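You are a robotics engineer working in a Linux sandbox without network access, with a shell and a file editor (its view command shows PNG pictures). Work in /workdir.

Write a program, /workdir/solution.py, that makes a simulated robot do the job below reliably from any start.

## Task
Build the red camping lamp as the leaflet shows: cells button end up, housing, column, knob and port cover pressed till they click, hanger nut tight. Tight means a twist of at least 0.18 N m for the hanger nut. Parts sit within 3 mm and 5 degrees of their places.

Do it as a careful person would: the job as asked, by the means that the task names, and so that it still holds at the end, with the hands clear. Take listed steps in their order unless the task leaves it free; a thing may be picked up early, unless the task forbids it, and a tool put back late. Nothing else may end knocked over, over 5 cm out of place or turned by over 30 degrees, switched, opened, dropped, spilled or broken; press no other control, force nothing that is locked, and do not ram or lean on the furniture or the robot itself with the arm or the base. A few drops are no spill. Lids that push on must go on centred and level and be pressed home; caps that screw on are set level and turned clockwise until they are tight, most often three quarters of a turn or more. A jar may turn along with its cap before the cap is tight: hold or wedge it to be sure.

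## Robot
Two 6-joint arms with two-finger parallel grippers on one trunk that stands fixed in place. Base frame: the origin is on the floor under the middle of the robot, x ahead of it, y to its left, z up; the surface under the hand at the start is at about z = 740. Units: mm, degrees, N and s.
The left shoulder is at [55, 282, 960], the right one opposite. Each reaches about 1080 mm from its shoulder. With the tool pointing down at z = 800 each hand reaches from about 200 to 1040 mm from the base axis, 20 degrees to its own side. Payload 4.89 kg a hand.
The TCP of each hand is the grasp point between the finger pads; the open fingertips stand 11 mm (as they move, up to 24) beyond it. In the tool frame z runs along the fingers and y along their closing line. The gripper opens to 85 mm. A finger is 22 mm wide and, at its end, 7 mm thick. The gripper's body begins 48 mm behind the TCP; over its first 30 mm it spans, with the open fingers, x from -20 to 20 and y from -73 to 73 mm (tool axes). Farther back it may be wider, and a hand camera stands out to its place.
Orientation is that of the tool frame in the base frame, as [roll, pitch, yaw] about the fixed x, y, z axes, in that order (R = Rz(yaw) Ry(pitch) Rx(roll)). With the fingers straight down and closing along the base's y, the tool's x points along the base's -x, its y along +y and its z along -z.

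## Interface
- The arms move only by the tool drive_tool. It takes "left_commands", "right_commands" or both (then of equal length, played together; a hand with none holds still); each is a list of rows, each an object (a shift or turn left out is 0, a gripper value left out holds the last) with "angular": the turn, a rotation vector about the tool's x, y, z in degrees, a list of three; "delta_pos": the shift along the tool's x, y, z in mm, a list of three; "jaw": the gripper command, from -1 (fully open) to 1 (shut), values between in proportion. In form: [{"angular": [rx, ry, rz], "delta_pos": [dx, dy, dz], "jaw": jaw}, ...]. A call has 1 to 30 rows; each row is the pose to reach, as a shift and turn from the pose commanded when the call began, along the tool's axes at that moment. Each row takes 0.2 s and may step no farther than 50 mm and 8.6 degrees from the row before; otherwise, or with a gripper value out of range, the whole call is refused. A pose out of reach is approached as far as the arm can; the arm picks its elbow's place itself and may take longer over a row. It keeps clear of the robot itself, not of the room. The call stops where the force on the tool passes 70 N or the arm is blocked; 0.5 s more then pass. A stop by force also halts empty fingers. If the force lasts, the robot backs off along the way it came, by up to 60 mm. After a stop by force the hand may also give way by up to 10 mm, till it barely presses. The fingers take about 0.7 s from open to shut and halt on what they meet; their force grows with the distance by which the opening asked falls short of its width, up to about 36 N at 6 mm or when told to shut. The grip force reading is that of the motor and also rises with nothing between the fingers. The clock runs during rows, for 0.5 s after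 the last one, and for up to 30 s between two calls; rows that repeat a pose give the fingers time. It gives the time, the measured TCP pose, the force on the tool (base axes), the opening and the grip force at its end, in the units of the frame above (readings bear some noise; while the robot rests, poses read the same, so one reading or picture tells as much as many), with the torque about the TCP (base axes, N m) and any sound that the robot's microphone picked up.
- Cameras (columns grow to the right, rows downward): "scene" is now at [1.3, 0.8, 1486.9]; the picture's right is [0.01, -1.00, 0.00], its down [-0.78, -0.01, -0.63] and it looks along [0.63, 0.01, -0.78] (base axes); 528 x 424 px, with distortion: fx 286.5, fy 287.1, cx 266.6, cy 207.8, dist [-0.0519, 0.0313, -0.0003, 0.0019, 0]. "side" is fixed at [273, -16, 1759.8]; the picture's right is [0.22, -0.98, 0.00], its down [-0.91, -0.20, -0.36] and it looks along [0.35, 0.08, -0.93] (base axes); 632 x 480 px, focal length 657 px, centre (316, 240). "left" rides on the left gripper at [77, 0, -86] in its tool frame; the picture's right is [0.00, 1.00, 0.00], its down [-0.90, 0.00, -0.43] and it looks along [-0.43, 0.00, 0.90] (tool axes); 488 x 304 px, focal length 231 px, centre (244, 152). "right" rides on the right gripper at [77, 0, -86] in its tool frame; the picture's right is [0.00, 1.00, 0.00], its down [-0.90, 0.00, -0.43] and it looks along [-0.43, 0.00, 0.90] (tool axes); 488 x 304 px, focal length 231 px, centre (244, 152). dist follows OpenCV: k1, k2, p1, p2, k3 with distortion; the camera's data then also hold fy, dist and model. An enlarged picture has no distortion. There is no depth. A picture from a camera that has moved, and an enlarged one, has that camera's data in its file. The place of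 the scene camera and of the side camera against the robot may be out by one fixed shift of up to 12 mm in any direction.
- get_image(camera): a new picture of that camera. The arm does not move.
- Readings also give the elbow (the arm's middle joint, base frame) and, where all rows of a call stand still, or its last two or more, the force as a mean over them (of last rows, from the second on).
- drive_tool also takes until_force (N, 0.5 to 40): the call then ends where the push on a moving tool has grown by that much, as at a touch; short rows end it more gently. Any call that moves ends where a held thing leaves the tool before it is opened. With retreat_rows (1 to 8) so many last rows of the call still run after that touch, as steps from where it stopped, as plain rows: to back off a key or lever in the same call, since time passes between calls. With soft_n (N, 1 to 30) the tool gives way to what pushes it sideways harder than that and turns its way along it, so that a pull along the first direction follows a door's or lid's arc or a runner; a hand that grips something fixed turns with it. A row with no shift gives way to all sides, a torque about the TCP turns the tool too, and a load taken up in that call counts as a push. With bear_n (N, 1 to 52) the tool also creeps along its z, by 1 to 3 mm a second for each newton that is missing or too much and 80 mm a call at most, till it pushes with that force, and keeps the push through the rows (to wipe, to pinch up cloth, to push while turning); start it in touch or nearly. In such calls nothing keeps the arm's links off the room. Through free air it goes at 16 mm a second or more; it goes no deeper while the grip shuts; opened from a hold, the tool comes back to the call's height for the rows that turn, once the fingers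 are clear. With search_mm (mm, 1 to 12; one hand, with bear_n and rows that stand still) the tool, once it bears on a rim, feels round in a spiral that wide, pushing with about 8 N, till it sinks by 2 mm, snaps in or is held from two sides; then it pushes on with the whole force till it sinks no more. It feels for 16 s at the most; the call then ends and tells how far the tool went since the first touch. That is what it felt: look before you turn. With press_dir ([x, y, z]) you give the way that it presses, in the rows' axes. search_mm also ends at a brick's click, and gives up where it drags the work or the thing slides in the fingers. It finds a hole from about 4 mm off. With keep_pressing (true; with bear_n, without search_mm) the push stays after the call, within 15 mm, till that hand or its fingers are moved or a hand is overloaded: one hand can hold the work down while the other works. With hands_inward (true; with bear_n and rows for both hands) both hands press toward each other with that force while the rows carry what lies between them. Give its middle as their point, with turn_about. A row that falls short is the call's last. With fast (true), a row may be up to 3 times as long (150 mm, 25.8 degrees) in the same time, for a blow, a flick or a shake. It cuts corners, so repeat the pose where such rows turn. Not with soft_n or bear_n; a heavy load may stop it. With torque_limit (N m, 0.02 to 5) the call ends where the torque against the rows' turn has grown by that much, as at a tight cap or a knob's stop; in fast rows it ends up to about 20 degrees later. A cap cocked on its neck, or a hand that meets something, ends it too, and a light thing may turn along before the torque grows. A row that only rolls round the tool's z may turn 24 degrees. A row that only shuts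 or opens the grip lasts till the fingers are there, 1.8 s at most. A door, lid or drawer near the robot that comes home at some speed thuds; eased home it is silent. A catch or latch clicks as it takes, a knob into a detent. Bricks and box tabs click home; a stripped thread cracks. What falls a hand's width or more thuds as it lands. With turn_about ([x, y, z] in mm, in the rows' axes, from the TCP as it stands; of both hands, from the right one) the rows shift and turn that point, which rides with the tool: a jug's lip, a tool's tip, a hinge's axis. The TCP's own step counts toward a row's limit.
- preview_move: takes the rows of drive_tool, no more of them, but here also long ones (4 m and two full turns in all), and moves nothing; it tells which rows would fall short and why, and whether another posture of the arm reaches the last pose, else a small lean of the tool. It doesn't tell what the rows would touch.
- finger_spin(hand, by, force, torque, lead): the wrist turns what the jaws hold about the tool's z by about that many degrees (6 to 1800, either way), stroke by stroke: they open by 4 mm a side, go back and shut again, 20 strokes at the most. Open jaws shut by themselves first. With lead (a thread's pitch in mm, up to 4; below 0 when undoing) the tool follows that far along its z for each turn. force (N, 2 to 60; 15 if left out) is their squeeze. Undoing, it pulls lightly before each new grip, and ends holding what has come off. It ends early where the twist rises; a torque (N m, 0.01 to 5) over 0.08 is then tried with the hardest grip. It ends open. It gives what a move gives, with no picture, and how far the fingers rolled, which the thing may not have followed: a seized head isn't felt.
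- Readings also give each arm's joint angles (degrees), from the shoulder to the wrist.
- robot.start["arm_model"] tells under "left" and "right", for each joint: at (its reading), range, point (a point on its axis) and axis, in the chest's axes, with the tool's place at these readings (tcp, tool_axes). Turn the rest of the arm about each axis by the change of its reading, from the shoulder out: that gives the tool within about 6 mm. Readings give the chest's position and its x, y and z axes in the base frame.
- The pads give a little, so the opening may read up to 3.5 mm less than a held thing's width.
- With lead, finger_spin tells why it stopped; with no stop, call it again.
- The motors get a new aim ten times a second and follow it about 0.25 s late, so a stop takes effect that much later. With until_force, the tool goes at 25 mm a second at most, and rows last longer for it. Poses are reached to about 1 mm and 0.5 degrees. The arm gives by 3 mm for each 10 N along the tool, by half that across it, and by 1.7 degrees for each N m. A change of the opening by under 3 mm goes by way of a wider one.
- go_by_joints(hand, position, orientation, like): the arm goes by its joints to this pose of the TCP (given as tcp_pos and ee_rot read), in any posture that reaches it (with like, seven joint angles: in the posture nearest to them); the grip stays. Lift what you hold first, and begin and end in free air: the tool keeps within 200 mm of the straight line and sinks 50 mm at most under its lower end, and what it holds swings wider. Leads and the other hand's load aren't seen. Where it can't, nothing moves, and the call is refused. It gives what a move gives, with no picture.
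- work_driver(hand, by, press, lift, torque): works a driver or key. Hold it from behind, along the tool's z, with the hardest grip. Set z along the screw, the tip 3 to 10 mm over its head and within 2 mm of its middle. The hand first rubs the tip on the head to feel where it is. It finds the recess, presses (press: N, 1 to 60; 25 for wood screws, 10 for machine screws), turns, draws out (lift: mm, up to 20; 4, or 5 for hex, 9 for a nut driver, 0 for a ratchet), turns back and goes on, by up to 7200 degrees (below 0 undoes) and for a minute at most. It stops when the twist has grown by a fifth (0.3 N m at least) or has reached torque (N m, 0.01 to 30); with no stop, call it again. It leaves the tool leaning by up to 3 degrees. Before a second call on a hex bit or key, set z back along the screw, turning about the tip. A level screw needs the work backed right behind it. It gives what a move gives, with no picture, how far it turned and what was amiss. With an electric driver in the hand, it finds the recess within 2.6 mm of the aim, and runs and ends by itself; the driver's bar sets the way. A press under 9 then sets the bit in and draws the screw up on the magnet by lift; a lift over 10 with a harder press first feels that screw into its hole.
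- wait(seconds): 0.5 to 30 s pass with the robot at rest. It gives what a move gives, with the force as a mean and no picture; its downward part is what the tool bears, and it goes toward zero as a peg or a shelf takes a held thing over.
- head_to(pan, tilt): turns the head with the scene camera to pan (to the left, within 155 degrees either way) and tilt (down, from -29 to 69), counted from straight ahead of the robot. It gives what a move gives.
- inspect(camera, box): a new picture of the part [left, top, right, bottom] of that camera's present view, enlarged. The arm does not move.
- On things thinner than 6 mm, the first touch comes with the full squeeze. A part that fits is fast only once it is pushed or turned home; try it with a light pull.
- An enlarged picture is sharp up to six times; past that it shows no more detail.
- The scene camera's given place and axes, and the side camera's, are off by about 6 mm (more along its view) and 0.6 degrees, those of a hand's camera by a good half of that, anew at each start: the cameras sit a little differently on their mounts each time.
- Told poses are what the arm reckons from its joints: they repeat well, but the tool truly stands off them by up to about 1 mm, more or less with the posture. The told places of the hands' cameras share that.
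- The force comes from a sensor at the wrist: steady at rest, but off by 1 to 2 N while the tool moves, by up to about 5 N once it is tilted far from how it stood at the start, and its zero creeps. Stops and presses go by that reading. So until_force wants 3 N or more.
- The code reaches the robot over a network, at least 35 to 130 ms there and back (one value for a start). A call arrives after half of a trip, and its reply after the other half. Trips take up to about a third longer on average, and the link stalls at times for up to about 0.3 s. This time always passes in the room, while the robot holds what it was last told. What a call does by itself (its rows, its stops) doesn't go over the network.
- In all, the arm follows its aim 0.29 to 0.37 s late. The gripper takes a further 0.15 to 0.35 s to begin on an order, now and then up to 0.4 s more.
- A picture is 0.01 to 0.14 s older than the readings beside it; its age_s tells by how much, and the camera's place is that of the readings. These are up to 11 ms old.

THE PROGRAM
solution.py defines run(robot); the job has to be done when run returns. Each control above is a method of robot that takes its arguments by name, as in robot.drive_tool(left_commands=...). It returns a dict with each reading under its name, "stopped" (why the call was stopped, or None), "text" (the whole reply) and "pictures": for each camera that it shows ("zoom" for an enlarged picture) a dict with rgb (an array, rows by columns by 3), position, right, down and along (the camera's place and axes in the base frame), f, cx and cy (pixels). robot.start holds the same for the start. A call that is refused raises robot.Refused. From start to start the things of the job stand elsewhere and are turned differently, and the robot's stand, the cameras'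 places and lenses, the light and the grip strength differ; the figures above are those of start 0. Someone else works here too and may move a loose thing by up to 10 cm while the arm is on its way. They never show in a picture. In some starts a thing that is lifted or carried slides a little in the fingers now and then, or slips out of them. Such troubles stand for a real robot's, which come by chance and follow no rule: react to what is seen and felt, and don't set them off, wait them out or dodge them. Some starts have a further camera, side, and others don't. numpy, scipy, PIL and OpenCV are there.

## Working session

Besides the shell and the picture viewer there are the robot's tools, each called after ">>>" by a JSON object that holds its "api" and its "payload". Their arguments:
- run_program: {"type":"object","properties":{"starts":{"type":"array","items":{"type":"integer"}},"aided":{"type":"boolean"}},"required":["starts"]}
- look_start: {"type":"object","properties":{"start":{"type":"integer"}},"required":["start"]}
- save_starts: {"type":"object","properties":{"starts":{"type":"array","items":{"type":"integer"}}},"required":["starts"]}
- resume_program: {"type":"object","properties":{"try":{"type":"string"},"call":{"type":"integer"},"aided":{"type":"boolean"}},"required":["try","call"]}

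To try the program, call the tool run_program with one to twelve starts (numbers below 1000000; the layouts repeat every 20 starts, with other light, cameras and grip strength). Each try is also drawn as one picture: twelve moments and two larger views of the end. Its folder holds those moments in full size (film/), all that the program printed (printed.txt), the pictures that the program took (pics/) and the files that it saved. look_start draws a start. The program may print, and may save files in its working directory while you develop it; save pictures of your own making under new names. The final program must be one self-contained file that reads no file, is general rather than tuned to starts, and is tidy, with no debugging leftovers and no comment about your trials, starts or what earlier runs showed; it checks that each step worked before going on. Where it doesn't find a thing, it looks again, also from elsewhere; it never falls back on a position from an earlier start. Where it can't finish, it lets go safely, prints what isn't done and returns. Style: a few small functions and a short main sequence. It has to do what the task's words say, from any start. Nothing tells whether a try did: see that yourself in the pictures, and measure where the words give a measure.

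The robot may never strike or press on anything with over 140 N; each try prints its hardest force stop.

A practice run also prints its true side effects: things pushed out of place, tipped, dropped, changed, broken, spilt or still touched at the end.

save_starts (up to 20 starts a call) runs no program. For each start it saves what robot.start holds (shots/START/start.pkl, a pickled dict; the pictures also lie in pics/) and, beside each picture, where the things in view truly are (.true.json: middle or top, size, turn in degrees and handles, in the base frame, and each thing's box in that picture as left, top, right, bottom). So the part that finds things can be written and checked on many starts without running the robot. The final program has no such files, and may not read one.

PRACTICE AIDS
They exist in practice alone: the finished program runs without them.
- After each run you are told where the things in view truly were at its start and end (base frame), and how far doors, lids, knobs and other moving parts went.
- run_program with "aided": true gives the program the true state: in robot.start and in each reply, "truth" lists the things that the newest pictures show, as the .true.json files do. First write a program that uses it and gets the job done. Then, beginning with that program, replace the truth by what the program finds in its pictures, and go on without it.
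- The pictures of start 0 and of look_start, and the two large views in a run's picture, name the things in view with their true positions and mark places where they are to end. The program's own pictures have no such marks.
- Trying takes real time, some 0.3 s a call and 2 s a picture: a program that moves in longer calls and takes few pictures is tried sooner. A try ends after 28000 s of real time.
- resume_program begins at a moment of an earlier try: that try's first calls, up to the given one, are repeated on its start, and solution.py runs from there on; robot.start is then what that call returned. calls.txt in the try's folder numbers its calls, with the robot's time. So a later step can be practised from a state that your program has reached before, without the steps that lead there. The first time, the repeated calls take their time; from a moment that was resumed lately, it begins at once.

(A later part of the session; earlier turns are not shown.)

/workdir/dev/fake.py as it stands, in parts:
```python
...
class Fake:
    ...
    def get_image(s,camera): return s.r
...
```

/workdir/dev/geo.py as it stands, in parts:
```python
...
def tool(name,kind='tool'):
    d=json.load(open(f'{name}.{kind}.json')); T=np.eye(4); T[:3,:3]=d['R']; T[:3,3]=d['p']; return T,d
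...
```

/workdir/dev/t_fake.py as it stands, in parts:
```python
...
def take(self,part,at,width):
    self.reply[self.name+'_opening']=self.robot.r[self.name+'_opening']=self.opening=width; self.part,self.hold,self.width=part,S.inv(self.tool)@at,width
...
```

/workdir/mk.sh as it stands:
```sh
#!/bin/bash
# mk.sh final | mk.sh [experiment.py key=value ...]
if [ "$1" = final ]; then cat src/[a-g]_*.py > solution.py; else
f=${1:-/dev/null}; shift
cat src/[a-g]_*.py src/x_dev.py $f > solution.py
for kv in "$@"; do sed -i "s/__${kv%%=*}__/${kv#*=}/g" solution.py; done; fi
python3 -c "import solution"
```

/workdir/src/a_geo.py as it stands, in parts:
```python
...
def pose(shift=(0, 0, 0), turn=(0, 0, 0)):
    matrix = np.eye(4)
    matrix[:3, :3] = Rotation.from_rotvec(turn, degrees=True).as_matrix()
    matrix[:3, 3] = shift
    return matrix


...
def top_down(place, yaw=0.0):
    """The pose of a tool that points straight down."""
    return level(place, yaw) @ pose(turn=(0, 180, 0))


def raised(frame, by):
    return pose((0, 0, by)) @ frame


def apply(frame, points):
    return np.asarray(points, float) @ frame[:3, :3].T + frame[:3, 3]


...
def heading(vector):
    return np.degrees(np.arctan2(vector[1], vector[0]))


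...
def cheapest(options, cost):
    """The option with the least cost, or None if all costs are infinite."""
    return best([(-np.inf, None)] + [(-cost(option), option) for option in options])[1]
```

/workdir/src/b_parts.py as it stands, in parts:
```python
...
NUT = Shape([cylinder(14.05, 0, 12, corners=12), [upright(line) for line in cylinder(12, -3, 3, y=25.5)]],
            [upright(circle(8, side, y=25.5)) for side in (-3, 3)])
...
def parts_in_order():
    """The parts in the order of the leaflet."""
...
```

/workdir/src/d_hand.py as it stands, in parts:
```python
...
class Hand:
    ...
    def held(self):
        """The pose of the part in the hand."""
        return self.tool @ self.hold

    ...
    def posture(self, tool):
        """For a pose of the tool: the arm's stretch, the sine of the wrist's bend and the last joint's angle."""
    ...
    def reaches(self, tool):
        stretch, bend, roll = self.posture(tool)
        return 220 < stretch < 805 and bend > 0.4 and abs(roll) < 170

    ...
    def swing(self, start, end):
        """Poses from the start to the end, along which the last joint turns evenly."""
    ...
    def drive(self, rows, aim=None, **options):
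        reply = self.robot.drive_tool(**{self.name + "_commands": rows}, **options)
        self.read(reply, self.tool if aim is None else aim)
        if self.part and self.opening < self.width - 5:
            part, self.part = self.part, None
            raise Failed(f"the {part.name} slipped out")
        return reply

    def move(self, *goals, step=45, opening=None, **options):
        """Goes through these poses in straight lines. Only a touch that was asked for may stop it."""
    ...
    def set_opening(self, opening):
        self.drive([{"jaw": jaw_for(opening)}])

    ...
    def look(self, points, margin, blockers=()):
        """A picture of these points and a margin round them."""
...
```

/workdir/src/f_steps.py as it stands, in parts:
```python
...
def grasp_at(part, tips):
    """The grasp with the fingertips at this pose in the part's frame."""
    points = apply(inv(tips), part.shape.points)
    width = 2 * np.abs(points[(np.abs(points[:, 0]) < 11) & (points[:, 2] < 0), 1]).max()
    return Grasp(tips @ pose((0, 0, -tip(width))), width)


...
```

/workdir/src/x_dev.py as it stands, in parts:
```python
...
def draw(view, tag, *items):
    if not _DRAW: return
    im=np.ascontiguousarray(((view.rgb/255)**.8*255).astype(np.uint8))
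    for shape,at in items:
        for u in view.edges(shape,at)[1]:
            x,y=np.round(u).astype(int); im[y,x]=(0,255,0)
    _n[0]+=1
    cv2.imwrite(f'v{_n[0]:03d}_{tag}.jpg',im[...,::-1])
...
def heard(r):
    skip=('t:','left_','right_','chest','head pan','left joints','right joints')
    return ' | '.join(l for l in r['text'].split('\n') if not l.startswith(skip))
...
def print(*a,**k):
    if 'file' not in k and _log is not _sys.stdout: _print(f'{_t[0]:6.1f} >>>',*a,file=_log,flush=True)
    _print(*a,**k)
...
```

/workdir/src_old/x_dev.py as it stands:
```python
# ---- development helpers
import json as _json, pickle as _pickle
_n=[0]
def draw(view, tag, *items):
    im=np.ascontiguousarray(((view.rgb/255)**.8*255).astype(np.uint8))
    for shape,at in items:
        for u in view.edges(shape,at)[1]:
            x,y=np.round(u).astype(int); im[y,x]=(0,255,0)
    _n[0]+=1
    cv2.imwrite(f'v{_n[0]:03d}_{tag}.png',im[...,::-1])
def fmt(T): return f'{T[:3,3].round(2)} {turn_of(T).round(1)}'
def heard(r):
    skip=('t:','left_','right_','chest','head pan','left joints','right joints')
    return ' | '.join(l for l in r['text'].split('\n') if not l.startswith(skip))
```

```bash
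cd /workdir && cat src/c_see.py
```

```text
# ---------------------------------------------------------------- measuring in pictures

class View:
    """A picture, the pose of its camera, and the shapes (with poses) that stand in its way."""

    def __init__(self, picture, camera, blockers=()):
        self.camera, self.blockers, self.clear = camera, list(blockers), None
        self.rgb = picture["rgb"].astype(np.float32)
        self.smooth = cv2.GaussianBlur(self.rgb, (0, 0), 0.8)
        self.size = np.array(self.rgb.shape[1::-1])
        self.focal, self.centre = picture["f"], np.array([picture["cx"], picture["cy"]]) - 0.5

    def project(self, points, frame=np.eye(4)):
        local = apply(inv(self.camera) @ frame, points)
        return local[..., :2] / local[..., 2:].clip(1) * self.focal + self.centre

    def scale(self, point):
        """Pixels for each mm at this point."""
        return self.focal / apply(inv(self.camera), point)[2]

    def on_level(self, pixels, height):
        """The points at this height that show in these pixels."""
        eye, rays = self.camera[:3, 3], (pixels - self.centre) / self.focal @ self.camera[:3, :2].T + self.camera[:3, 2]
        return eye + rays * (height - eye[2]) / rays[..., 2:]

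    def covered(self, groups, at=np.eye(4), margin=0):
        """The mask of the pixels that these groups of points enclose."""
        mask = np.zeros(self.size[::-1], np.uint8)
        for points in groups:
            outline = cv2.convexHull((self.project(points, at).clip(-9e3, 9e3) * 8).astype(np.int32))
            cv2.fillConvexPoly(mask, outline, 1, shift=3)
            if margin:
                cv2.polylines(mask, [outline], True, 1, round(2 * margin), shift=3)
        return mask

    def silhouette(self, shape, at, margin=0):
        return self.covered(map(np.vstack, shape.solids), at, margin)

    def table_points(self):
        bare = cv2.erode((self.colours < 0).astype(np.uint8), np.ones((13, 13)))
        return self.on_level(4 * np.argwhere(bare[::4, ::4])[:, ::-1], TABLE)

    def begin_search(self, table):
        """Clears the pixels between these points of the table, except for the first blocker's."""
        del self.blockers[1:]
        ahead = table[apply(inv(self.camera), table)[:, 2] > 100]
        self.clear = self.covered([ahead] if len(ahead) else []) & ~self.silhouette(*self.blockers[0], 3)

    def block(self, shape, at):
        self.blockers.append((shape, at))
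        self.clear &= ~self.silhouette(shape, at, 3)

    @cached_property
    def colours(self):
        """For each pixel the index of its colour, or -1 for the table and the pale fringes of warm colours."""
        red, green, blue = np.log(self.smooth + 4).transpose(2, 0, 1)
        tones = np.dstack([blue - red, green - (red + blue) / 2, green])
        table = (np.abs(tones - (0.21, 0.02, 5.0)) < (0.14, 0.05, 0.6)).all(2)
        usual = np.median(tones[table], axis=0) if table.any() else np.array([0.2, 0.02, 5.0])
        table &= (np.abs(tones - usual) < (0.06, 0.04, 0.5)).all(2)
        blurred = cv2.blur(np.dstack([(tones - usual) * table[..., None], table]).astype(np.float32), (41, 41))
        tones -= usual + blurred[..., :3] / (blurred[..., 3:] + 0.02)
        plain = ((tones > (-0.07, -0.06, -0.36)) & (tones < (0.12, 0.06, 0.2))).all(2)
        misfit = [(((tones - tone) * (1, 2.5, 0.6)) ** 2).sum(2) for tone in COLOURS.values()]
        index = np.argmin(misfit, axis=0)
        warm = cv2.dilate(np.isin(index, WARM).astype(np.uint8), np.ones((5, 5))) > 0
        return np.where(plain | warm & (index == PALE), -1, index)

    def showing(self, colours):
        wanted = np.array([name in colours for name in COLOURS] + [False], np.uint8)
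        return wanted[self.colours] & self.clear

    def edges(self, shape, at):
        """The shape's edge points that show in the picture, their pixels and the normals there."""
        eye = self.camera[:3, 3]
        step = 4 / self.scale(apply(at, shape.corners.mean(0)))
        points, ways = shape.edges(apply(inv(at), eye), step)
        pixels = self.project(points, at)
        seen = ((pixels > 4) & (pixels < self.size - 5)).all(1)
        for blocker, frame in self.blockers:
            seen &= ~blocker.hides(apply(inv(frame) @ at, points), apply(inv(frame), eye), 0.4)
        normals = (self.project(points + 0.1 * ways, at) - pixels)[:, ::-1] * [1, -1]
        normals /= norm(normals, axis=1, keepdims=True) + 1e-9
        return points[seen], pixels[seen], normals[seen]

    def find_edges(self, pixels, normals, reach):
        """How far along each normal the picture has an edge, and how strong that is."""
        offsets = np.arange(-reach - 2, reach + 2.1, 0.5)
        lines = pixels[:, None] + offsets[:, None] * normals[:, None]
        aside = (normals[:, ::-1] * [1.5, -1.5])[:, None]
        profile = sum(sampled(self.smooth, lines + side * aside) for side in (-1, 0, 1)) / 3
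        slope = norm(profile[:, 4:] - profile[:, :-4], axis=2) / 2
        before, here, after, offsets = slope[:, :-2], slope[:, 1:-1], slope[:, 2:], offsets[3:-3]
        merit = ((here >= before) & (here > after)) * np.sqrt(here) * np.exp(-(offsets / reach) ** 2)
        best = np.arange(len(pixels)), merit.argmax(1)
        bend = np.minimum(before - 2 * here + after, -1e-6)
        return (offsets + 0.25 * (before - after) / bend)[best], here[best] * (merit[best] > 0)


def sampled(image, pixels):
    return cv2.remap(image, pixels.astype(np.float32), None, cv2.INTER_LINEAR,
                     borderMode=cv2.BORDER_REPLICATE)


def varied(at, pivot, change):
    """The pose after a shift and turn along the pivot frame's axes."""
    return pivot @ pose(change[:3], change[3:]) @ inv(pivot) @ at


def grid(x=(0,), y=(0,), z=(0,), rx=(0,), ry=(0,), rz=(0,)):
    """All changes of a pose that are made of these shifts and turns."""
    return np.array(list(product(x, y, z, rx, ry, rz)), float)


def coarse_fit(view, shape, at, pivot, changes, blur):
    """Of these changes of the pose, the one that lays the shape's edges best on the picture's."""
    points, _, normals = view.edges(shape, at)
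    if len(points) < 10:
        return np.zeros(6)
    points, normals = (part[::len(part) // 150 + 1] for part in (points, normals))
    sigma = max(1.0, blur * view.scale(apply(at, points.mean(0))))
    image = cv2.GaussianBlur(view.rgb, (0, 0), sigma)
    turns = Rotation.from_rotvec(changes[:, 3:], degrees=True).as_matrix()
    pixels = view.project(apply(inv(pivot) @ at, points) @ turns.transpose(0, 2, 1) + changes[:, None, :3], pivot)
    slope = norm(sampled(image, pixels + sigma * normals) - sampled(image, pixels - sigma * normals), axis=2)
    return changes[np.minimum(slope, 30).sum(1).argmax()]


Fit = namedtuple("Fit", "at share merit")


def fit(view, shape, at, pivot, spread, change=None, reaches=(1.5, 1.0, 0.6, 0.4, 0.3)):
    """Lays the shape's edges on the picture's. The spread tells how far the pose may be off,
    along and about the pivot's axes. Gives the pose, the share of edge points that were found,
    and by how many those outnumber the others."""
    spread = np.maximum(spread, 1e-3)
    change = np.zeros(6) if change is None else change.copy()
    for reach in reaches:
        now = varied(at, pivot, change)
        points, pixels, normals = view.edges(shape, now)
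        if len(points) < 10:
            return Fit(at, 0.0, -np.inf)
        scale = view.scale(apply(now, points.mean(0)))
        found, strength = view.find_edges(pixels, normals, max(2, round(reach * scale)))
        rates = np.array([((view.project(points, varied(at, pivot, change + 0.01 * axis)) - pixels)
                           * normals).sum(1) / 0.01 for axis in np.eye(6)]).T
        trust = np.clip((strength - 2) / 8, 0, 1) * min(1, 30 / len(points)) / (0.3 + 0.03 * scale) ** 2
        step = np.zeros(6)
        for _ in range(6):
            weights = trust / (1 + ((found - rates @ step) / max(0.6, reach * scale / 3)) ** 2)
            prior = 1 / (spread ** 2 + ((change + step) / 3) ** 2)
            step = np.linalg.solve(rates.T @ (rates * weights[:, None]) + np.diag(prior),
                                   rates.T @ (found * weights) - prior * change)
        change += step
    met = (np.abs(found - rates @ step) < max(1.0, 0.25 * scale)) & (strength > 2.5)
    return Fit(varied(at, pivot, change), met.mean(), (2 * met - 1).sum())


# ---------------------------------------------------------------- finding things

def matches(view, thing):
    """For each patch of the thing's colours and each way it may rest: the rest's odds and a pose."""
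    mask = cv2.morphologyEx(view.showing(thing.colours), cv2.MORPH_CLOSE, np.ones((5, 5)))
    for outline in cv2.findContours(mask, cv2.RETR_EXTERNAL, cv2.CHAIN_APPROX_SIMPLE)[0]:
        if cv2.contourArea(outline) < 20:
            continue
        patch = cv2.drawContours(np.zeros_like(mask), [outline], 0, 1, -1) & view.clear
        for odds, poses in thing.ways_to_rest():
            overlap, at = best(covering(view, thing.shape, at, patch) for at in poses)
            if overlap > 0.3:
                yield odds, at


def covering(view, shape, at, patch):
    """Slides the shape over the table till it covers the patch. Gives their overlap and the pose."""
    def middle(mask):
        moments = cv2.moments(mask, True)
        return view.on_level(np.array([moments["m10"], moments["m01"]]) / max(1, moments["m00"]), height)

    height = TABLE + min(30, np.ptp(apply(at, shape.corners)[:, 2]) / 2)
    aim = middle(patch)
    at = pose((*aim[:2], 0)) @ at
    for _ in range(4):
        mask = view.silhouette(shape, at) & view.clear
        overlap = cv2.countNonZero(mask & patch) / max(1, cv2.countNonZero(mask | patch))
        shift = aim - middle(mask)
        if overlap < 0.1 or norm(shift) < 1.5:
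            break
        at = pose(shift) @ at
    return overlap, at


def likeness(views, masks, shape, at):
    """How well the masks fill the shape's silhouettes and stay out of a band round them, up to 1.
    Being hidden, or in few views, counts a little against it."""
    counts = [(0, 40, 0, 0, 40)]
    for view, mask in zip(views, masks):
        whole = view.silhouette(shape, at)
        if cv2.countNonZero(whole):
            band = view.silhouette(shape, at, 6 * view.scale(at[:3, 3])) & view.clear & ~whole
            counts.append([cv2.countNonZero(part) for part in (whole & mask, whole & view.clear, whole, band & mask, band)])
    filled, shown, whole, spilt, band = np.sum(counts, axis=0)
    return filled / (0.8 * shown + 0.2 * whole + 0.5 * whole / max(1, len(counts) - 1)) - spilt / band


def climb(rate, shape, at):
    """Slides and turns the shape on the table while its rating grows. Gives the rating and the pose."""
    score, step = rate(at), shape.size / 6
    while step > 1:
        pivot = pose(apply(at, shape.corners).mean(0))
        changes = np.diag([step, step, 0, 0, 0, 150 * step / shape.size])[[0, 1, 5]]
        rival, moved = best((rate(moved), moved) for moved in (varied(at, pivot, c) for c in (*changes, *-changes)))
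        score, at, step = (rival, moved, step) if rival > score else (score, at, step / 2)
    return score, at


def find(views, thing):
    """The pose in which the thing fits its colours in all views best, or None."""
    rate = partial(likeness, views, [view.showing(thing.colours) for view in views], thing.shape)
    guesses = sorted((match for view in views for match in matches(view, thing)),
                     key=lambda match: -match[0] * rate(match[1]))
    climbed = [(odds, *climb(rate, thing.shape, at)) for odds, at in guesses[:4]]
    score, at = best([(0.2, None)] + [(odds * score, at) for odds, score, at in climbed])
    return at


def settle(view, shape, at, reach, yaw):
    """Fits a shape that rests on the table within so many mm and degrees of this pose."""
    pivot = pose(apply(at, shape.corners).mean(0))
    step = max(0.7, reach / 10)
    shifts = np.arange(-reach, reach + 0.1, step)
    change = coarse_fit(view, shape, at, pivot, grid(shifts, shifts, rz=np.linspace(-yaw, yaw, 5)), 0.6 * step)
    return fit(view, shape, at, pivot, (reach, reach, 0.2, 0, 0, yaw), change, (2 * step, step, 0.6, 0.4, 0.3))


def recognise(view, thing):
    """Of all ways in which the thing may rest near its expected place, the one that fits best."""
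    place = pose((*thing.middle[:2], 0))
    fits = [(odds, settle(view, thing.shape, place @ at, 8, 6 * (len(poses) > 1)))
            for odds, poses in thing.ways_to_rest() for at in poses]
    return best((odds * found.merit, found) for odds, found in fits)[1]
```

```bash
cd /workdir && ls runs | tail -3; grep -n "" runs/017_start41/calls.txt | sed -n '215,290p' | cut -c1-160; grep -n "lined up nut" -A14 runs/017_start41/log.txt | cut -c1-260
```

```text
016_start38
016_start39
017_start41
215:215 365.0 s inspect
216:216 369.1 s drive_tool
217:217 369.2 s inspect
218:218 371.5 s drive_tool
219:219 373.9 s drive_tool
220:220 375.9 s drive_tool
221:221 377.4 s drive_tool
222:222 381.7 s drive_tool
223:223 381.8 s inspect
224:224 382.0 s inspect
225:225 383.3 s drive_tool
226:226 384.4 s drive_tool
227:227 385.6 s drive_tool
228:228 390.3 s drive_tool
229:229 392.4 s drive_tool
230:230 394.3 s drive_tool
231:231 396.8 s drive_tool
232:232 398.5 s drive_tool
233:233 398.6 s inspect
234:234 401.3 s drive_tool
235:235 401.4 s inspect
236:236 402.8 s drive_tool
237:237 404.8 s drive_tool
238:238 407.0 s drive_tool
239:239 408.5 s drive_tool
240:240 411.4 s drive_tool
241:241 411.6 s inspect
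242:242 411.7 s inspect
243:243 413.0 s drive_tool
244:244 414.2 s drive_tool
245:245 415.3 s drive_tool
246:246 417.7 s drive_tool
247:247 419.6 s drive_tool
248:248 421.4 s drive_tool
249:249 423.0 s drive_tool
250:250 423.1 s inspect
251:251 426.0 s drive_tool
252:252 426.1 s inspect
253:253 430.9 s drive_tool
254:254 434.1 s drive_tool
255:255 435.4 s drive_tool
256:256 437.0 s drive_tool
257:257 441.9 s drive_tool
258:258 445.5 s drive_tool
259:259 445.6 s inspect
260:260 445.7 s inspect
261:261 447.1 s drive_tool
262:262 448.2 s drive_tool
263:263 449.4 s drive_tool
264:264 450.8 s drive_tool
265:265 452.7 s drive_tool
266:266 456.1 s drive_tool
267:267 457.1 s drive_tool
268:268 458.3 s drive_tool
269:269 459.5 s drive_tool
270:270 460.6 s drive_tool
271:271 461.7 s drive_tool
272:272 462.7 s drive_tool
273:273 463.8 s drive_tool
274:274 464.8 s drive_tool
275:275 466.0 s drive_tool
276:276 467.3 s drive_tool
277:277 468.5 s drive_tool
278:278 472.2 s drive_tool
279:279 473.6 s drive_tool
280:280 474.8 s drive_tool
281:281 476.0 s drive_tool
282:282 477.2 s drive_tool
283:283 478.3 s drive_tool
284:284 479.5 s drive_tool
285:285 480.6 s drive_tool
286:286 481.7 s drive_tool
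287:287 482.8 s drive_tool
288:288 483.8 s drive_tool
289:289 485.0 s drive_tool
290:290 486.1 s drive_tool
178: 449.4   lined up nut seat z 946.3 err [-0.28 -0.18] hold [ 0.09 -0.01 26.07] [-127.  -127.3   -0.2] lamp [683.13 -24.57 740.4 ] [ -0.  -0. -93.]
179- 450.8       r move {'until_force': 4} [683.7  -6.4 945.5] err [-0.   0.3  7.2] roll -169 F [-0.6  0.2  0.3] Mz 0.01 w 27.9 stopped in row 4 (right hand): the force on the tool changed by as much as was asked; the commanded pose now lies on the row's line,
180- 452.7       r insert {'bear_n': 10} [683.8  -6.6 945.5]  roll -169 F [-1.6  1.2  9.7] Mz 0.0 w 27.9 
181- 456.1       r twist {'bear_n': 22, 'torque_limit': 0.1} [684.9  -6.5 936.9]  roll 24 F [-1.7 -0.2  1.3] Mz -0.02 w 27.3 stopped in row 10 (right hand): the torque grew by the amount asked; the commanded pose is now the measured one
182- 457.1       r twist {'bear_n': 22, 'torque_limit': 0.1} [684.4  -6.4 936.9]  roll 38 F [-1.7 -0.4  2.6] Mz 0.04 w 27.3 stopped in row 3 (right hand): the torque grew by the amount asked; the commanded pose is now the measured one
183- 458.3       r twist {'bear_n': 22, 'torque_limit': 0.1} [684.5  -6.4 936.9]  roll 56 F [-1.4  0.3  0.8] Mz -0.01 w 27.3 stopped in row 3 (right hand): the torque grew by the amount asked; the commanded pose is now the measured one
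184- 459.5       r twist {'bear_n': 22, 'torque_limit': 0.1} [684.9  -6.4 936.9]  roll 81 F [-1.5 -0.3  1.2] Mz 0.0 w 27.3 stopped in row 3 (right hand): the torque grew by the amount asked; the commanded pose is now the measured one
185- 460.6       r twist {'bear_n': 22, 'torque_limit': 0.1} [685.2  -7.  936.8]  roll 100 F [-1.  -1.1  1.9] Mz 0.02 w 27.3 stopped in row 3 (right hand): the torque grew by the amount asked; the commanded pose is now the measured one
186- 461.7       r twist {'bear_n': 22, 'torque_limit': 0.1} [685.2  -7.1 936.7]  roll 112 F [-0.2 -1.7  1.7] Mz -0.03 w 27.3 stopped in row 3 (right hand): the torque grew by the amount asked; the commanded pose is now the measured one
187- 462.7       r twist {'bear_n': 22, 'torque_limit': 0.1} [685.2  -7.2 936.7]  roll 122 F [ 0.1 -0.1  1.1] Mz 0.02 w 27.3 stopped in row 3 (right hand): the torque grew by the amount asked; the commanded pose is now the measured one
188- 463.8       r twist {'bear_n': 22, 'torque_limit': 0.1} [685.2  -7.2 936.7]  roll 130 F [ 0.2 -1.2  0.2] Mz -0.02 w 27.3 stopped in row 3 (right hand): the torque grew by the amount asked; the commanded pose is now the measured one
189- 464.8       r twist {'bear_n': 22, 'torque_limit': 0.1} [685.2  -7.2 936.7]  roll 141 F [-1.3  0.3  1.5] Mz 0.03 w 27.3 stopped in row 3 (right hand): the torque grew by the amount asked; the commanded pose is now the measured one
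190- 466.0       r twist {'bear_n': 22, 'torque_limit': 0.1} [685.1  -7.2 936.7]  roll 151 F [-0.6 -0.2  2. ] Mz -0.03 w 27.3 stopped in row 3 (right hand): the torque grew by the amount asked; the commanded pose is now the measured one
191- 467.3       r set_opening {} [685.1  -7.2 936.7]  roll 151 F [-0.1  0.4  0.1] Mz 0.0 w 37.2 
192- 472.2       r twist {} [685.5  -6.4 937. ]  roll -175 F [-0.7  0.2  0. ] Mz 0.0 w 37.2 right hand out of reach, approached as far as the arm can: row 15 (row 15: joint 6 at its end (1 is at the shoulder); short by 1.0 mm and 4.0 degrees)
```

```bash
cd /workdir && cat dev/e3.py; ls runs; for d in runs/012* runs/013* runs/014* runs/015*; do echo == $d; cut -c1-200 $d/printed.txt | tail -32; done
```

```text
def run(robot):
    r=robot.wait(seconds=.5); robot.start.update(r)
    robot.start.setdefault('arm_model',{'right':{'point':[[60,-420,0]]}})
    h=Hand(robot,'right')
    def rep(w): print(w,h.tool[:3,3].round(1),'roll',round(h.posture(h.tool)[2]),'F',h.force,h.reply[h.name+'_moment'],h.opening,'t',h.reply['t'],heard(h.reply)[:70])
    def tr():
        r=robot.get_image(camera='right'); print([(t['name'],t['centre'],t['yaw']) for t in r['truth'] if t['name'] in('hanger nut','lamp base','red hood')])
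    def back():
        for k in range(2): h.drive([{'angular':[0,0,-a]} for a in np.linspace(0,150,8)[1:]])
        h.set_opening(0); rep('shut')
    back()
    for k in range(2):
        h.drive([{'angular':[0,0,a]} for a in np.linspace(0,150,8)[1:]],bear_n=15,torque_limit=.1); rep('turn')
    tr()
    h.set_opening(36); back()
    for k in range(28):
        h.drive([{'angular':[0,0,a]} for a in (5,10)]+[{'angular':[0,0,10]}],bear_n=15 if abs(h.reply['right_moment'][2])<.25 else 40); rep('step')
        if 'crack' in h.reply['text']: break
        if k%6==5: tr()
    tr()
002_start0
003_start0
004_start0
005_start0
006_start20
006_start21
006_start22
006_start23
006_start24
006_start25
006_start26
006_start27
006_start28
006_start29
007_start0
008_start0
009_start0
010_start0
011_start0
012_start0
013_start0
014_start0
015_start0
016_start30
016_start31
016_start32
016_start33
016_start34
016_start35
016_start36
016_start37
016_start38
016_start39
017_start41
== runs/012_start0
[-1.19  4.64  2.  ] [-0.1  0.2  0.1]
[ 0.23 -0.28  2.27] [0.2 0.1 0. ]
STEP 10 red hood
  gap 11.9 of 23
red hood seen [ 703.57 -381.16  740.89] [-0.  -0.  93.4] 0.86
  grip None 56.0 [ 2.300e-01 -1.000e-02  2.071e+01] [-142.8 -109.6    0. ] [-0.1  0.   0.4]
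  gap 6.1 of 34
  held [-0.08  0.03  0.21] [-0.  -0.2 -0. ] foot [ 0.07  0.03 20.92] 0.86
  lamp [ 6.4009e+02 -1.7000e-01  7.4079e+02] [  -0.     0.  -151.7] 0.85
  err [ 0.01 -0.59  0.18] [ 0. -0. -0.]
  err [ 0.21  0.01 -0.72] [0. 0. 0.]
  err [0.11 0.21 0.28] [-0.  0.  0.]
   down foot [-1.8100e+01  4.0000e-02  1.6118e+02] F [-0.3 -0.3  1.6] [0.03, -0.02, 0.02] 56.0 t 369.3 stopped in row 9 (right hand): the force on the tool changed by as much as was asked; the command
   press 6 foot [-1.8190e+01  9.0000e-02  1.6118e+02] F [-0.5 -0.6  4.9] [-0.01, 0.03, 0.01] 56.0 t 371.2 
   open foot [-1.8100e+01  4.0000e-02  1.6118e+02] F [ 0.1 -0.3  0.5] [0.04, 0.02, 0.0] 63.1 t 373.2 
STEP 11 hanger nut
  gap -13.6 of 12
hanger nut seen [ 855.28 -184.74  740.09] [ -0.   -0.  112.3] 0.83
  grip stopped in row 3 (right hand): the force on the tool changed by as much as was asked; the commanded pose now lies on the row's line, as far along as the tool got 0.0 [ 0.13 -0.09 63.81] [ -46.6
Traceback (most recent call last):
  File "solution.py", line 560, in run
    else: pick(h,p,tops(p))
          ~~~~^^^^^^^^^^^^^
  File "solution.py", line 500, in pick
    if not -3.5<h.opening-p.width<1.5: raise Failed('grip')
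                                       ^^^^^^^^^^^^^^^^^^^^
<run_path>.Failed: grip
== runs/013_start0
[-1.22  4.63  2.03] [-0.1  0.2  0.1]
[ 0.21 -0.32  2.12] [0.2 0.1 0. ]
STEP 11 hanger nut
  gap 10.7 of 18
hanger nut seen [ 855.29 -185.04  740.09] [ -0.   -0.  112.3] 0.84
  grip None 27.6 [ 2.05  0.09 27.04] [ -41.5 -155.1    7.3] [ 0.1 -0.4  0.5]
  gap 11.9 of 11
  held [-0.21 -0.02 -0.61] [0.1 0.1 0.2] foot [ 1.87  0.04 26.43] 0.74
  set down [ 560.78 -329.36  740.73] [ 0.   0.1 29.8]
  gap 11.9 of 11
hanger nut seen [ 561.13 -329.53  740.05] [-0.  -0.  29.5] 0.89
  grip None 27.6 [ 0.28  0.46 26.65] [ -46.6 -173.9    0. ] [-0.2 -0.6  0.3]
  gap 4.8 of 34
  held [ 0.26 -0.3  -0.75] [ 0.3 -0.2  0.3] foot [4.20e-01 2.00e-02 2.59e+01] 0.89
  lamp [6.3991e+02 1.0000e-01 7.4023e+02] [  -0.     0.  -151.6] 0.81
  err [ 0.7  -0.34  0.57] [-0. -0.  0.]
  err [-0.2  -0.34 -0.93] [ 0. -0.  0.]
  err [-0.5  -0.14 -0.03] [-0.  0.  0.]
   down foot [-1.7710e+01  1.1000e-01  1.7977e+02] F [0.  0.1 1.4] [0.0, -0.01, 0.02] 27.6 t 425.8 stopped in row 4 (right hand): the force on the tool changed by as much as was asked; the commanded p
   press 5 foot [-1.7760e+01  3.0000e-02  1.7977e+02] F [-0.6  0.   5. ] [-0.06, 0.0, 0.01] 27.6 t 427.7 
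== runs/014_start0
start [655.    8.7 945.9] roll -163 F [-0.6  0.   4.9] [-0.07, -0.01, 0.02] 27.6 t 428.8 
turn [655.1   9.1 945.7] roll -104 F [0.4 0.1 3.2] [0.06, 0.06, 0.03] 27.6 t 430.1 
turn [655.5   9.1 945.7] roll -44 F [ 0.8 -0.6  3.3] [0.13, 0.15, 0.03] 27.6 t 431.5 
turn [655.6   8.8 945.5] roll 17 F [ 2.9 -0.5  3.2] [0.09, -0.01, 0.04] 27.6 t 432.8 
turn [655.6   8.7 945.4] roll 77 F [ 0.4 -2.2  3.6] [0.03, 0.04, 0.03] 27.6 t 434.1 
turn [655.3   8.6 945.2] roll 137 F [-0.6 -2.3  4.2] [0.02, 0.01, 0.02] 27.6 t 435.4 
spin [655.6   6.5 944. ] roll 136 F [-0.2 -0.5 -0.1] [0.07, -0.04, 0.0] 41.2 t 487.4 fingers rolled: 720.0 | strokes: 5
[('lamp base', [640.0, -2.0, 758.0], -154.0), ('red hood', [656.0, 7.0, 907.0], 126.0), ('hanger nut', [656.0, 6.0, 935.0], -82.0)]
spin [657.2   7.1 942.6] roll 136 F [-0.4  0.  -0.2] [0.01, -0.06, 0.0] 41.2 t 540.4 fingers rolled: 720.0 | strokes: 5
[('lamp base', [639.0, -1.0, 758.0], -155.0), ('red hood', [656.0, 7.0, 907.0], 125.0), ('hanger nut', [656.0, 7.0, 933.0], -82.0)]
spin [656.9   7.9 941.5] roll 16 F [0.  0.  0.4] [0.0, 0.0, 0.0] 40.7 t 587.0 fingers rolled: 401.0 | strokes: 5 | stopped: the twist at the wrist rose to the torque asked for
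[('lamp base', [639.0, 2.0, 758.0], -162.0), ('red hood', [657.0, 8.0, 907.0], 118.0), ('hanger nut', [656.0, 8.0, 932.0], -144.0)]
== runs/015_start0
step [657.2   7.  937. ] roll -145 F [-2.8 -1.9 15.8] [0.14, -0.18, 0.05] 27.2 t 562.7 
step [657.2   6.7 937.1] roll -134 F [-2.4 -2.  16.2] [0.04, 0.03, 0.03] 27.2 t 564.0 
step [657.1   6.6 937.1] roll -124 F [-2.8 -2.1 16.7] [0.0, 0.0, 0.04] 27.2 t 565.4 
step [657.2   6.4 937.3] roll -114 F [-2.8 -1.9 14.3] [0.04, -0.2, 0.05] 27.2 t 566.7 
step [657.1   6.3 937.3] roll -104 F [-2.6 -2.3 15.8] [0.03, -0.16, 0.07] 27.2 t 568.0 
[('lamp base', [639.0, 0.0, 758.0], -155.0), ('red hood', [657.0, 7.0, 907.0], -32.0), ('hanger nut', [656.0, 7.0, 932.0], -81.0)]
step [656.9   6.2 937.3] roll -95 F [-2.9 -2.6 15. ] [0.05, 0.03, 0.05] 27.2 t 569.4 
step [656.8   6.2 937.3] roll -85 F [-3.3 -2.3 14.2] [0.03, -0.05, 0.05] 27.2 t 570.8 
step [657.1   6.5 937.4] roll -75 F [-2.2 -3.5 14.1] [-0.05, -0.16, 0.05] 27.6 t 572.1 
step [656.7   6.5 937.4] roll -64 F [-2. -4. 15.] [0.03, -0.13, 0.05] 27.6 t 573.4 
step [656.7   6.4 937.4] roll -55 F [-3.  -1.9 16.4] [-0.02, -0.17, 0.11] 27.6 t 574.8 
step [656.7   8.2 937.1] roll -45 F [-1.4  1.9 14. ] [0.03, -0.27, 0.2] 27.6 t 576.1 
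[('lamp base', [640.0, 3.0, 758.0], -159.0), ('red hood', [657.0, 10.0, 907.0], -81.0), ('hanger nut', [657.0, 9.0, 932.0], -140.0)]
step [657.1   8.5 937.2] roll -35 F [-1.6  3.1 13.7] [0.12, -0.15, 0.25] 27.2 t 577.7 
step [657.1   9.4 937.1] roll -25 F [-5.2  0.7 39.2] [0.03, 0.16, 0.58] 27.6 t 579.0 
step [657.1   9.9 937.2] roll -15 F [-5.5  1.6 39. ] [0.22, 0.02, 0.58] 27.6 t 580.3 
step [657.5  10.8 937. ] roll -5 F [-2.6  5.9 39.5] [0.03, -0.03, 0.65] 27.2 t 581.7 
step [657.7  11.3 936.9] roll 5 F [-1.9  6.3 39.8] [0.05, -0.09, 0.72] 27.2 t 583.0 
step [658.   11.1 937.1] roll 14 F [-1.5  7.1 40.1] [0.04, -0.07, 0.79] 27.6 t 584.3 
[('lamp base', [642.0, 8.0, 758.0], -165.0), ('red hood', [660.0, 12.0, 907.0], -90.0), ('hanger nut', [660.0, 12.0, 932.0], -178.0)]
step [657.7  11.4 937.1] roll 25 F [-2.2  6.9 40.2] [0.08, -0.1, 0.72] 28.0 t 585.7 
step [658.5  11.5 937.1] roll 35 F [-1.2  8.4 41.8] [-0.02, -0.12, 0.53] 28.0 t 587.1 
step [658.9  11.4 937.2] roll 45 F [ 0.4  8.1 41.5] [-0.02, 0.0, 0.55] 27.2 t 588.4 
step [659.3  11.5 937.2] roll 55 F [ 4.   7.8 40.6] [-0.03, -0.01, 0.63] 27.6 t 589.7 
step [661.6   8.8 937. ] roll 65 F [ 8.8  3.8 40.6] [-0.23, 0.02, 0.72] 27.2 t 591.0 
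step [662.3   7.2 937. ] roll 75 F [ 9.3 -0.5 39. ] [-0.2, 0.08, 0.74] 28.0 t 592.4 
[('lamp base', [643.0, 6.0, 758.0], -168.0), ('red hood', [661.0, 10.0, 907.0], -93.0), ('hanger nut', [661.0, 10.0, 932.0], 170.0)]
step [661.9   5.1 937. ] roll 85 F [ 7.3 -5.9 39.6] [-0.18, 0.13, 0.59] 28.0 t 593.8 
step [661.    5.5 937. ] roll 95 F [ 5.1 -5.4 40. ] [-0.13, 0.1, 0.35] 27.2 t 595.2 
step [660.6   5.3 937.1] roll 104 F [ 3.9 -8.6 39.8] [-0.13, 0.21, 0.7] 27.6 t 596.5 
step [658.1   6.5 937. ] roll 114 F [-2.3 -5.8 41.1] [0.11, 0.15, 0.77] 27.6 t 597.9 
[('lamp base', [640.0, 8.0, 758.0], -174.0), ('red hood', [658.0, 10.0, 907.0], -99.0), ('hanger nut', [658.0, 10.0, 932.0], 164.0)]
```

```bash
cd /workdir && ls runs/017_start41 | grep -i -E "nut|v06" ; cat mont.py; python3 - <<'E'
import glob
print(sorted(glob.glob('runs/017_start41/v*'))[-8:])
E
```

```text
v060_check_hold.jpg
v061_check_hold.jpg
v062_check_lamp.jpg
v063_mount.jpg
v064_rec_hood.jpg
v065_check_hold.jpg
v066_check_hold.jpg
v067_check_lamp.jpg
v068_mount.jpg
v069_rec_nut.jpg
import sys
from PIL import Image, ImageDraw
import os
def mont(files,out,cols=3,scale=1.0):
    ims=[Image.open(f).convert('RGB') for f in files]
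    w=int(max(i.width for i in ims)*scale); h=int(max(i.height for i in ims)*scale)
    W=Image.new('RGB',(w*cols,h*((len(ims)+cols-1)//cols)))
    for i,(f,im) in enumerate(zip(files,ims)):
        if scale!=1: im=im.resize((int(im.width*scale),int(im.height*scale)),Image.LANCZOS)
        ImageDraw.Draw(im).text((2,2),os.path.basename(f),fill=(255,255,0))
        W.paste(im,((i%cols)*w,(i//cols)*h))
    W.save(out)
if __name__=='__main__':
    mont(sys.argv[3:],'pics/a.png',int(sys.argv[1]),float(sys.argv[2]))
['runs/017_start41/v065_check_hold.jpg', 'runs/017_start41/v066_check_hold.jpg', 'runs/017_start41/v067_check_lamp.jpg', 'runs/017_start41/v068_mount.jpg', 'runs/017_start41/v069_rec_nut.jpg', 'runs/017_start41/v070_check_hold.jpg', 'runs/017_start41/v071_check_hold.jpg', 'runs/017_start41/v072_check_lamp.jpg']
```

```bash
cd /workdir && python3 mont.py 3 1.3 runs/017_start41/v069_rec_nut.jpg runs/017_start41/v071_check_hold.jpg runs/017_start41/v072_check_lamp.jpg
```

```text
(no output)
```

View /workdir/pics/a.png

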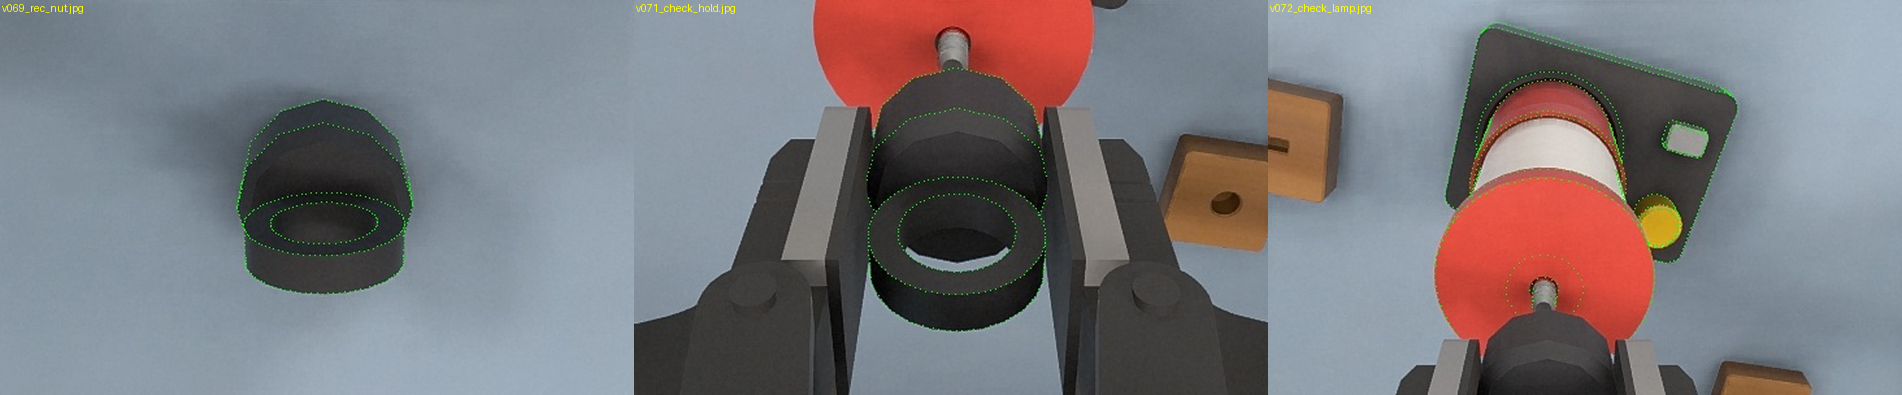

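```bash
cd /workdir && cat > dev/e5.py <<'E'
def twist(hand, angle, step, **options):
    rows = [{"angular": [0, 0, turned]} for turned in np.linspace(0, angle, int(abs(angle) / step) + 2)[1:]]
    return hand.drive(rows + rows[-1:], **options)

def run(robot):
    r=robot.wait(seconds=.5); robot.start.update(r)
    robot.start.setdefault('arm_model',{'right':{'point':[[60,-420,0]]}})
    h=Hand(robot,'right'); nut=parts_in_order()[-1]
    h.part,h.width,h.hold=nut,28,pose([0.09,-0.01,26.07],[-127,-127.3,-0.2])
    def rep(w): print(w,h.tool[:3,3].round(1),'foot',round(h.held[2,3]-740.4,1),'roll',round(h.posture(h.tool)[2]),'F',h.force,'Mz',h.reply[h.name+'_moment'][2],h.opening,'t',h.reply['t'],heard(h.reply)[:70])
    def tr():
        r=robot.get_image(camera='right'); print('   held yaw',round(heading(h.held[:,0])),[(t['name'],t['centre'],t['yaw']) for t in r['truth'] if t['name'] in('hanger nut','lamp base','red hood')])
    rep('start'); tr()
    twist(h,165-h.posture(h.tool)[2],23,bear_n=6); rep('first'); tr()
    eye=[grasp_at(nut,top_down((0,0,15.5),y)) for y in (0,180)]
    print(eye[0].width)
    def regrip():
        at=h.held; h.part=None
        h.move(raised(h.tool,0.1))
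        h.set_opening(max(34,h.opening+9)); rep(' open')
        g=cheapest(eye,lambda g:h.posture(at@g.tool)[2] if h.reaches(at@g.tool) else np.inf)
        up=raised(h.tool,(at@g.tool)[2,3]+1-h.tool[2,3])
        h.move(up,*h.swing(up,raised(at@g.tool,1))); rep(' back')
        h.take(nut,at,g.width); rep(' took')
    for k in range(16):
        regrip()
        if k==0: draw(h.look(apply(h.held,NUT.corners),15),'eye',(NUT,h.held))
        h.drive([{}]*4,bear_n=30); rep(' bear')
        twist(h,min(270,165-h.posture(h.tool)[2]),10,bear_n=30,torque_limit=.12); rep('turn')
        if k%4==0: tr()
        if h.reply['stopped']: break
    tr(); draw(h.look(apply(h.held,NUT.corners),15),'eye',(NUT,h.held))
    for k in range(10):
        twist(h,5,10,bear_n=30); rep('step')
        if abs(h.reply['right_moment'][2])>.45: break
    tr()
E
./mk.sh dev/e5.py
```

```text
(no output)
```

>>> {"api": "resume_program", "payload": {"try": "017_start41", "call": 265, "aided": true}}

```text
start 41: the program crashed; ended at 495 s after 20 calls; force stops 0; side effects: ln nut is still touched; picture: runs/018_start41/film.png
truly, at the start (base frame, mm): lamp base middle [683.0, -24.0, 758.0], turned -93.0 degrees; green cell middle [544.0, 342.0, 773.0], turned 150.0 degrees; green cell middle [711.0, 115.0, 773.0], turned -160.0 degrees; circuit board middle [802.0, 13.0, 744.0], turned -145.0 degrees; cooling ring middle [911.0, -302.0, 746.0], turned 98.0 degrees; reflector cone middle [633.0, -189.0, 749.0], turned -118.0 degrees; white diffuser middle [677.0, -446.0, 777.0], turned 151.0 degrees; red hood middle [574.0, -71.0, 746.0], turned 57.0 degrees; red housing middle [759.0, 389.0, 772.0], turned -128.0 degrees; yellow knob middle [794.0, 96.0,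 748.0], turned -123.0 degrees; port cover middle [794.0, 180.0, 748.0], turned 153.0 degrees; light column middle [551.0, -159.0, 799.0], turned -87.0 degrees; hanger nut middle [722.0, -194.0, 759.0], turned 97.0 degrees; cell stand middle [655.0, 195.0, 751.0], turned -90.0 degrees; column stand middle [551.0, -159.0, 748.0], turned -87.0 degrees; leaflet middle [961.0, -28.0, 873.0], turned -91.0 degrees
truly, at the end (base frame, mm): lamp base middle [683.0, -24.0, 758.0], turned -93.0 degrees; green cell middle [690.0, -19.0, 779.0], turned 42.0 degrees; green cell middle [692.0, 6.0, 779.0], turned -164.0 degrees; circuit board middle [670.0, -5.0, 778.0], turned 87.0 degrees; cooling ring middle [684.0, -6.0, 832.0], turned 42.0 degrees; reflector cone middle [685.0, -7.0, 848.0], turned -89.0 degrees; white diffuser middle [685.0, -7.0, 863.0], turned -166.0 degrees; red hood middle [685.0, -6.0, 907.0], turned 70.0 degrees; red housing middle [684.0, -6.0, 799.0], turned -146.0 degrees; yellow knob middle [661.0, -63.0, 774.0], turned -52.0 degrees; port cover middle [701.0, -65.0, 768.0], turned 87.0 degrees; light column middle [684.0, -6.0, 870.0], turned -74.0 degrees; hanger nut middle [684.0, -6.0, 936.0], turned 38.0 degrees; cell stand middle [655.0, 195.0, 751.0], turned -90.0 degrees; column stand middle [551.0, -159.0, 748.0], turned -87.0 degrees; leaflet middle [961.0, -28.0, 873.0], turned -91.0 degrees
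start [683.8  -6.5 945.4] foot 178.9 roll -169 F [-1.6  0.9  9.6] Mz 0.01 27.9 t 453.8 
   held yaw -78 [('lamp base', [683.0, -24.0, 758.0], -93.0), ('red hood', [685.0, -6.0, 907.0], 70.0), ('hanger nut', [684.0, -7.0, 938.0], -78.0)]
first [683.6  -6.4 944.4] foot 177.9 roll 165 F [-1.2 -0.3  4.3] Mz 0.04 27.9 t 458.1 
   held yaw -52 [('lamp base', [683.0, -24.0, 758.0], -93.0), ('red hood', [685.0, -6.0, 907.0], 70.0), ('hanger nut', [684.0, -6.0, 937.0], -52.0)]
6.000000000000017
 open [683.6  -6.4 944.4] foot 177.9 roll 165 F [-0.4  0.2  0. ] Mz 0.01 36.8 t 461.2 
 back [684.1  -6.7 956.5] foot 190.0 roll -105 F [0.  0.3 0.3] Mz -0.01 36.8 t 472.2 
 took [684.   -6.9 957.5] foot 177.9 roll -105 F [0.1 0.7 2.6] Mz 0.0 6.1 t 473.7 
 bear [684.5  -6.6 957.3] foot 177.7 roll -105 F [-4.5 -1.9 29.3] Mz -0.02 6.1 t 475.4 
turn [684.4  -6.2 956.2] foot 176.6 roll 165 F [-3.5  0.8 29.6] Mz 0.03 6.1 t 481.7 
   held yaw 38 [('lamp base', [683.0, -24.0, 758.0], -93.0), ('red hood', [685.0, -6.0, 907.0], 70.0), ('hanger nut', [684.0, -6.0, 936.0], 38.0)]
 open [684.5  -6.1 956.3] foot 176.7 roll 165 F [-0.2  0.1  0.7] Mz 0.0 34.0 t 485.4 
 back [683.8  -6.9 942. ] foot 162.4 roll -15 F [ 0.  -0.2  0.2] Mz 0.0 34.0 t 492.9 
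Traceback (most recent call last):
  File "solution.py", line 1215, in run
    regrip()
    ~~~~~~^^
  File "solution.py", line 1213, in regrip
    h.take(nut,at,g.width); rep(' took')
    ~~~~~~^^^^^^^^^^^^^^^^
  File "solution.py", line 659, in take
    raise Failed(f"the fingers missed the {part.name}")
<run_path>.Failed: the fingers missed the nut
```

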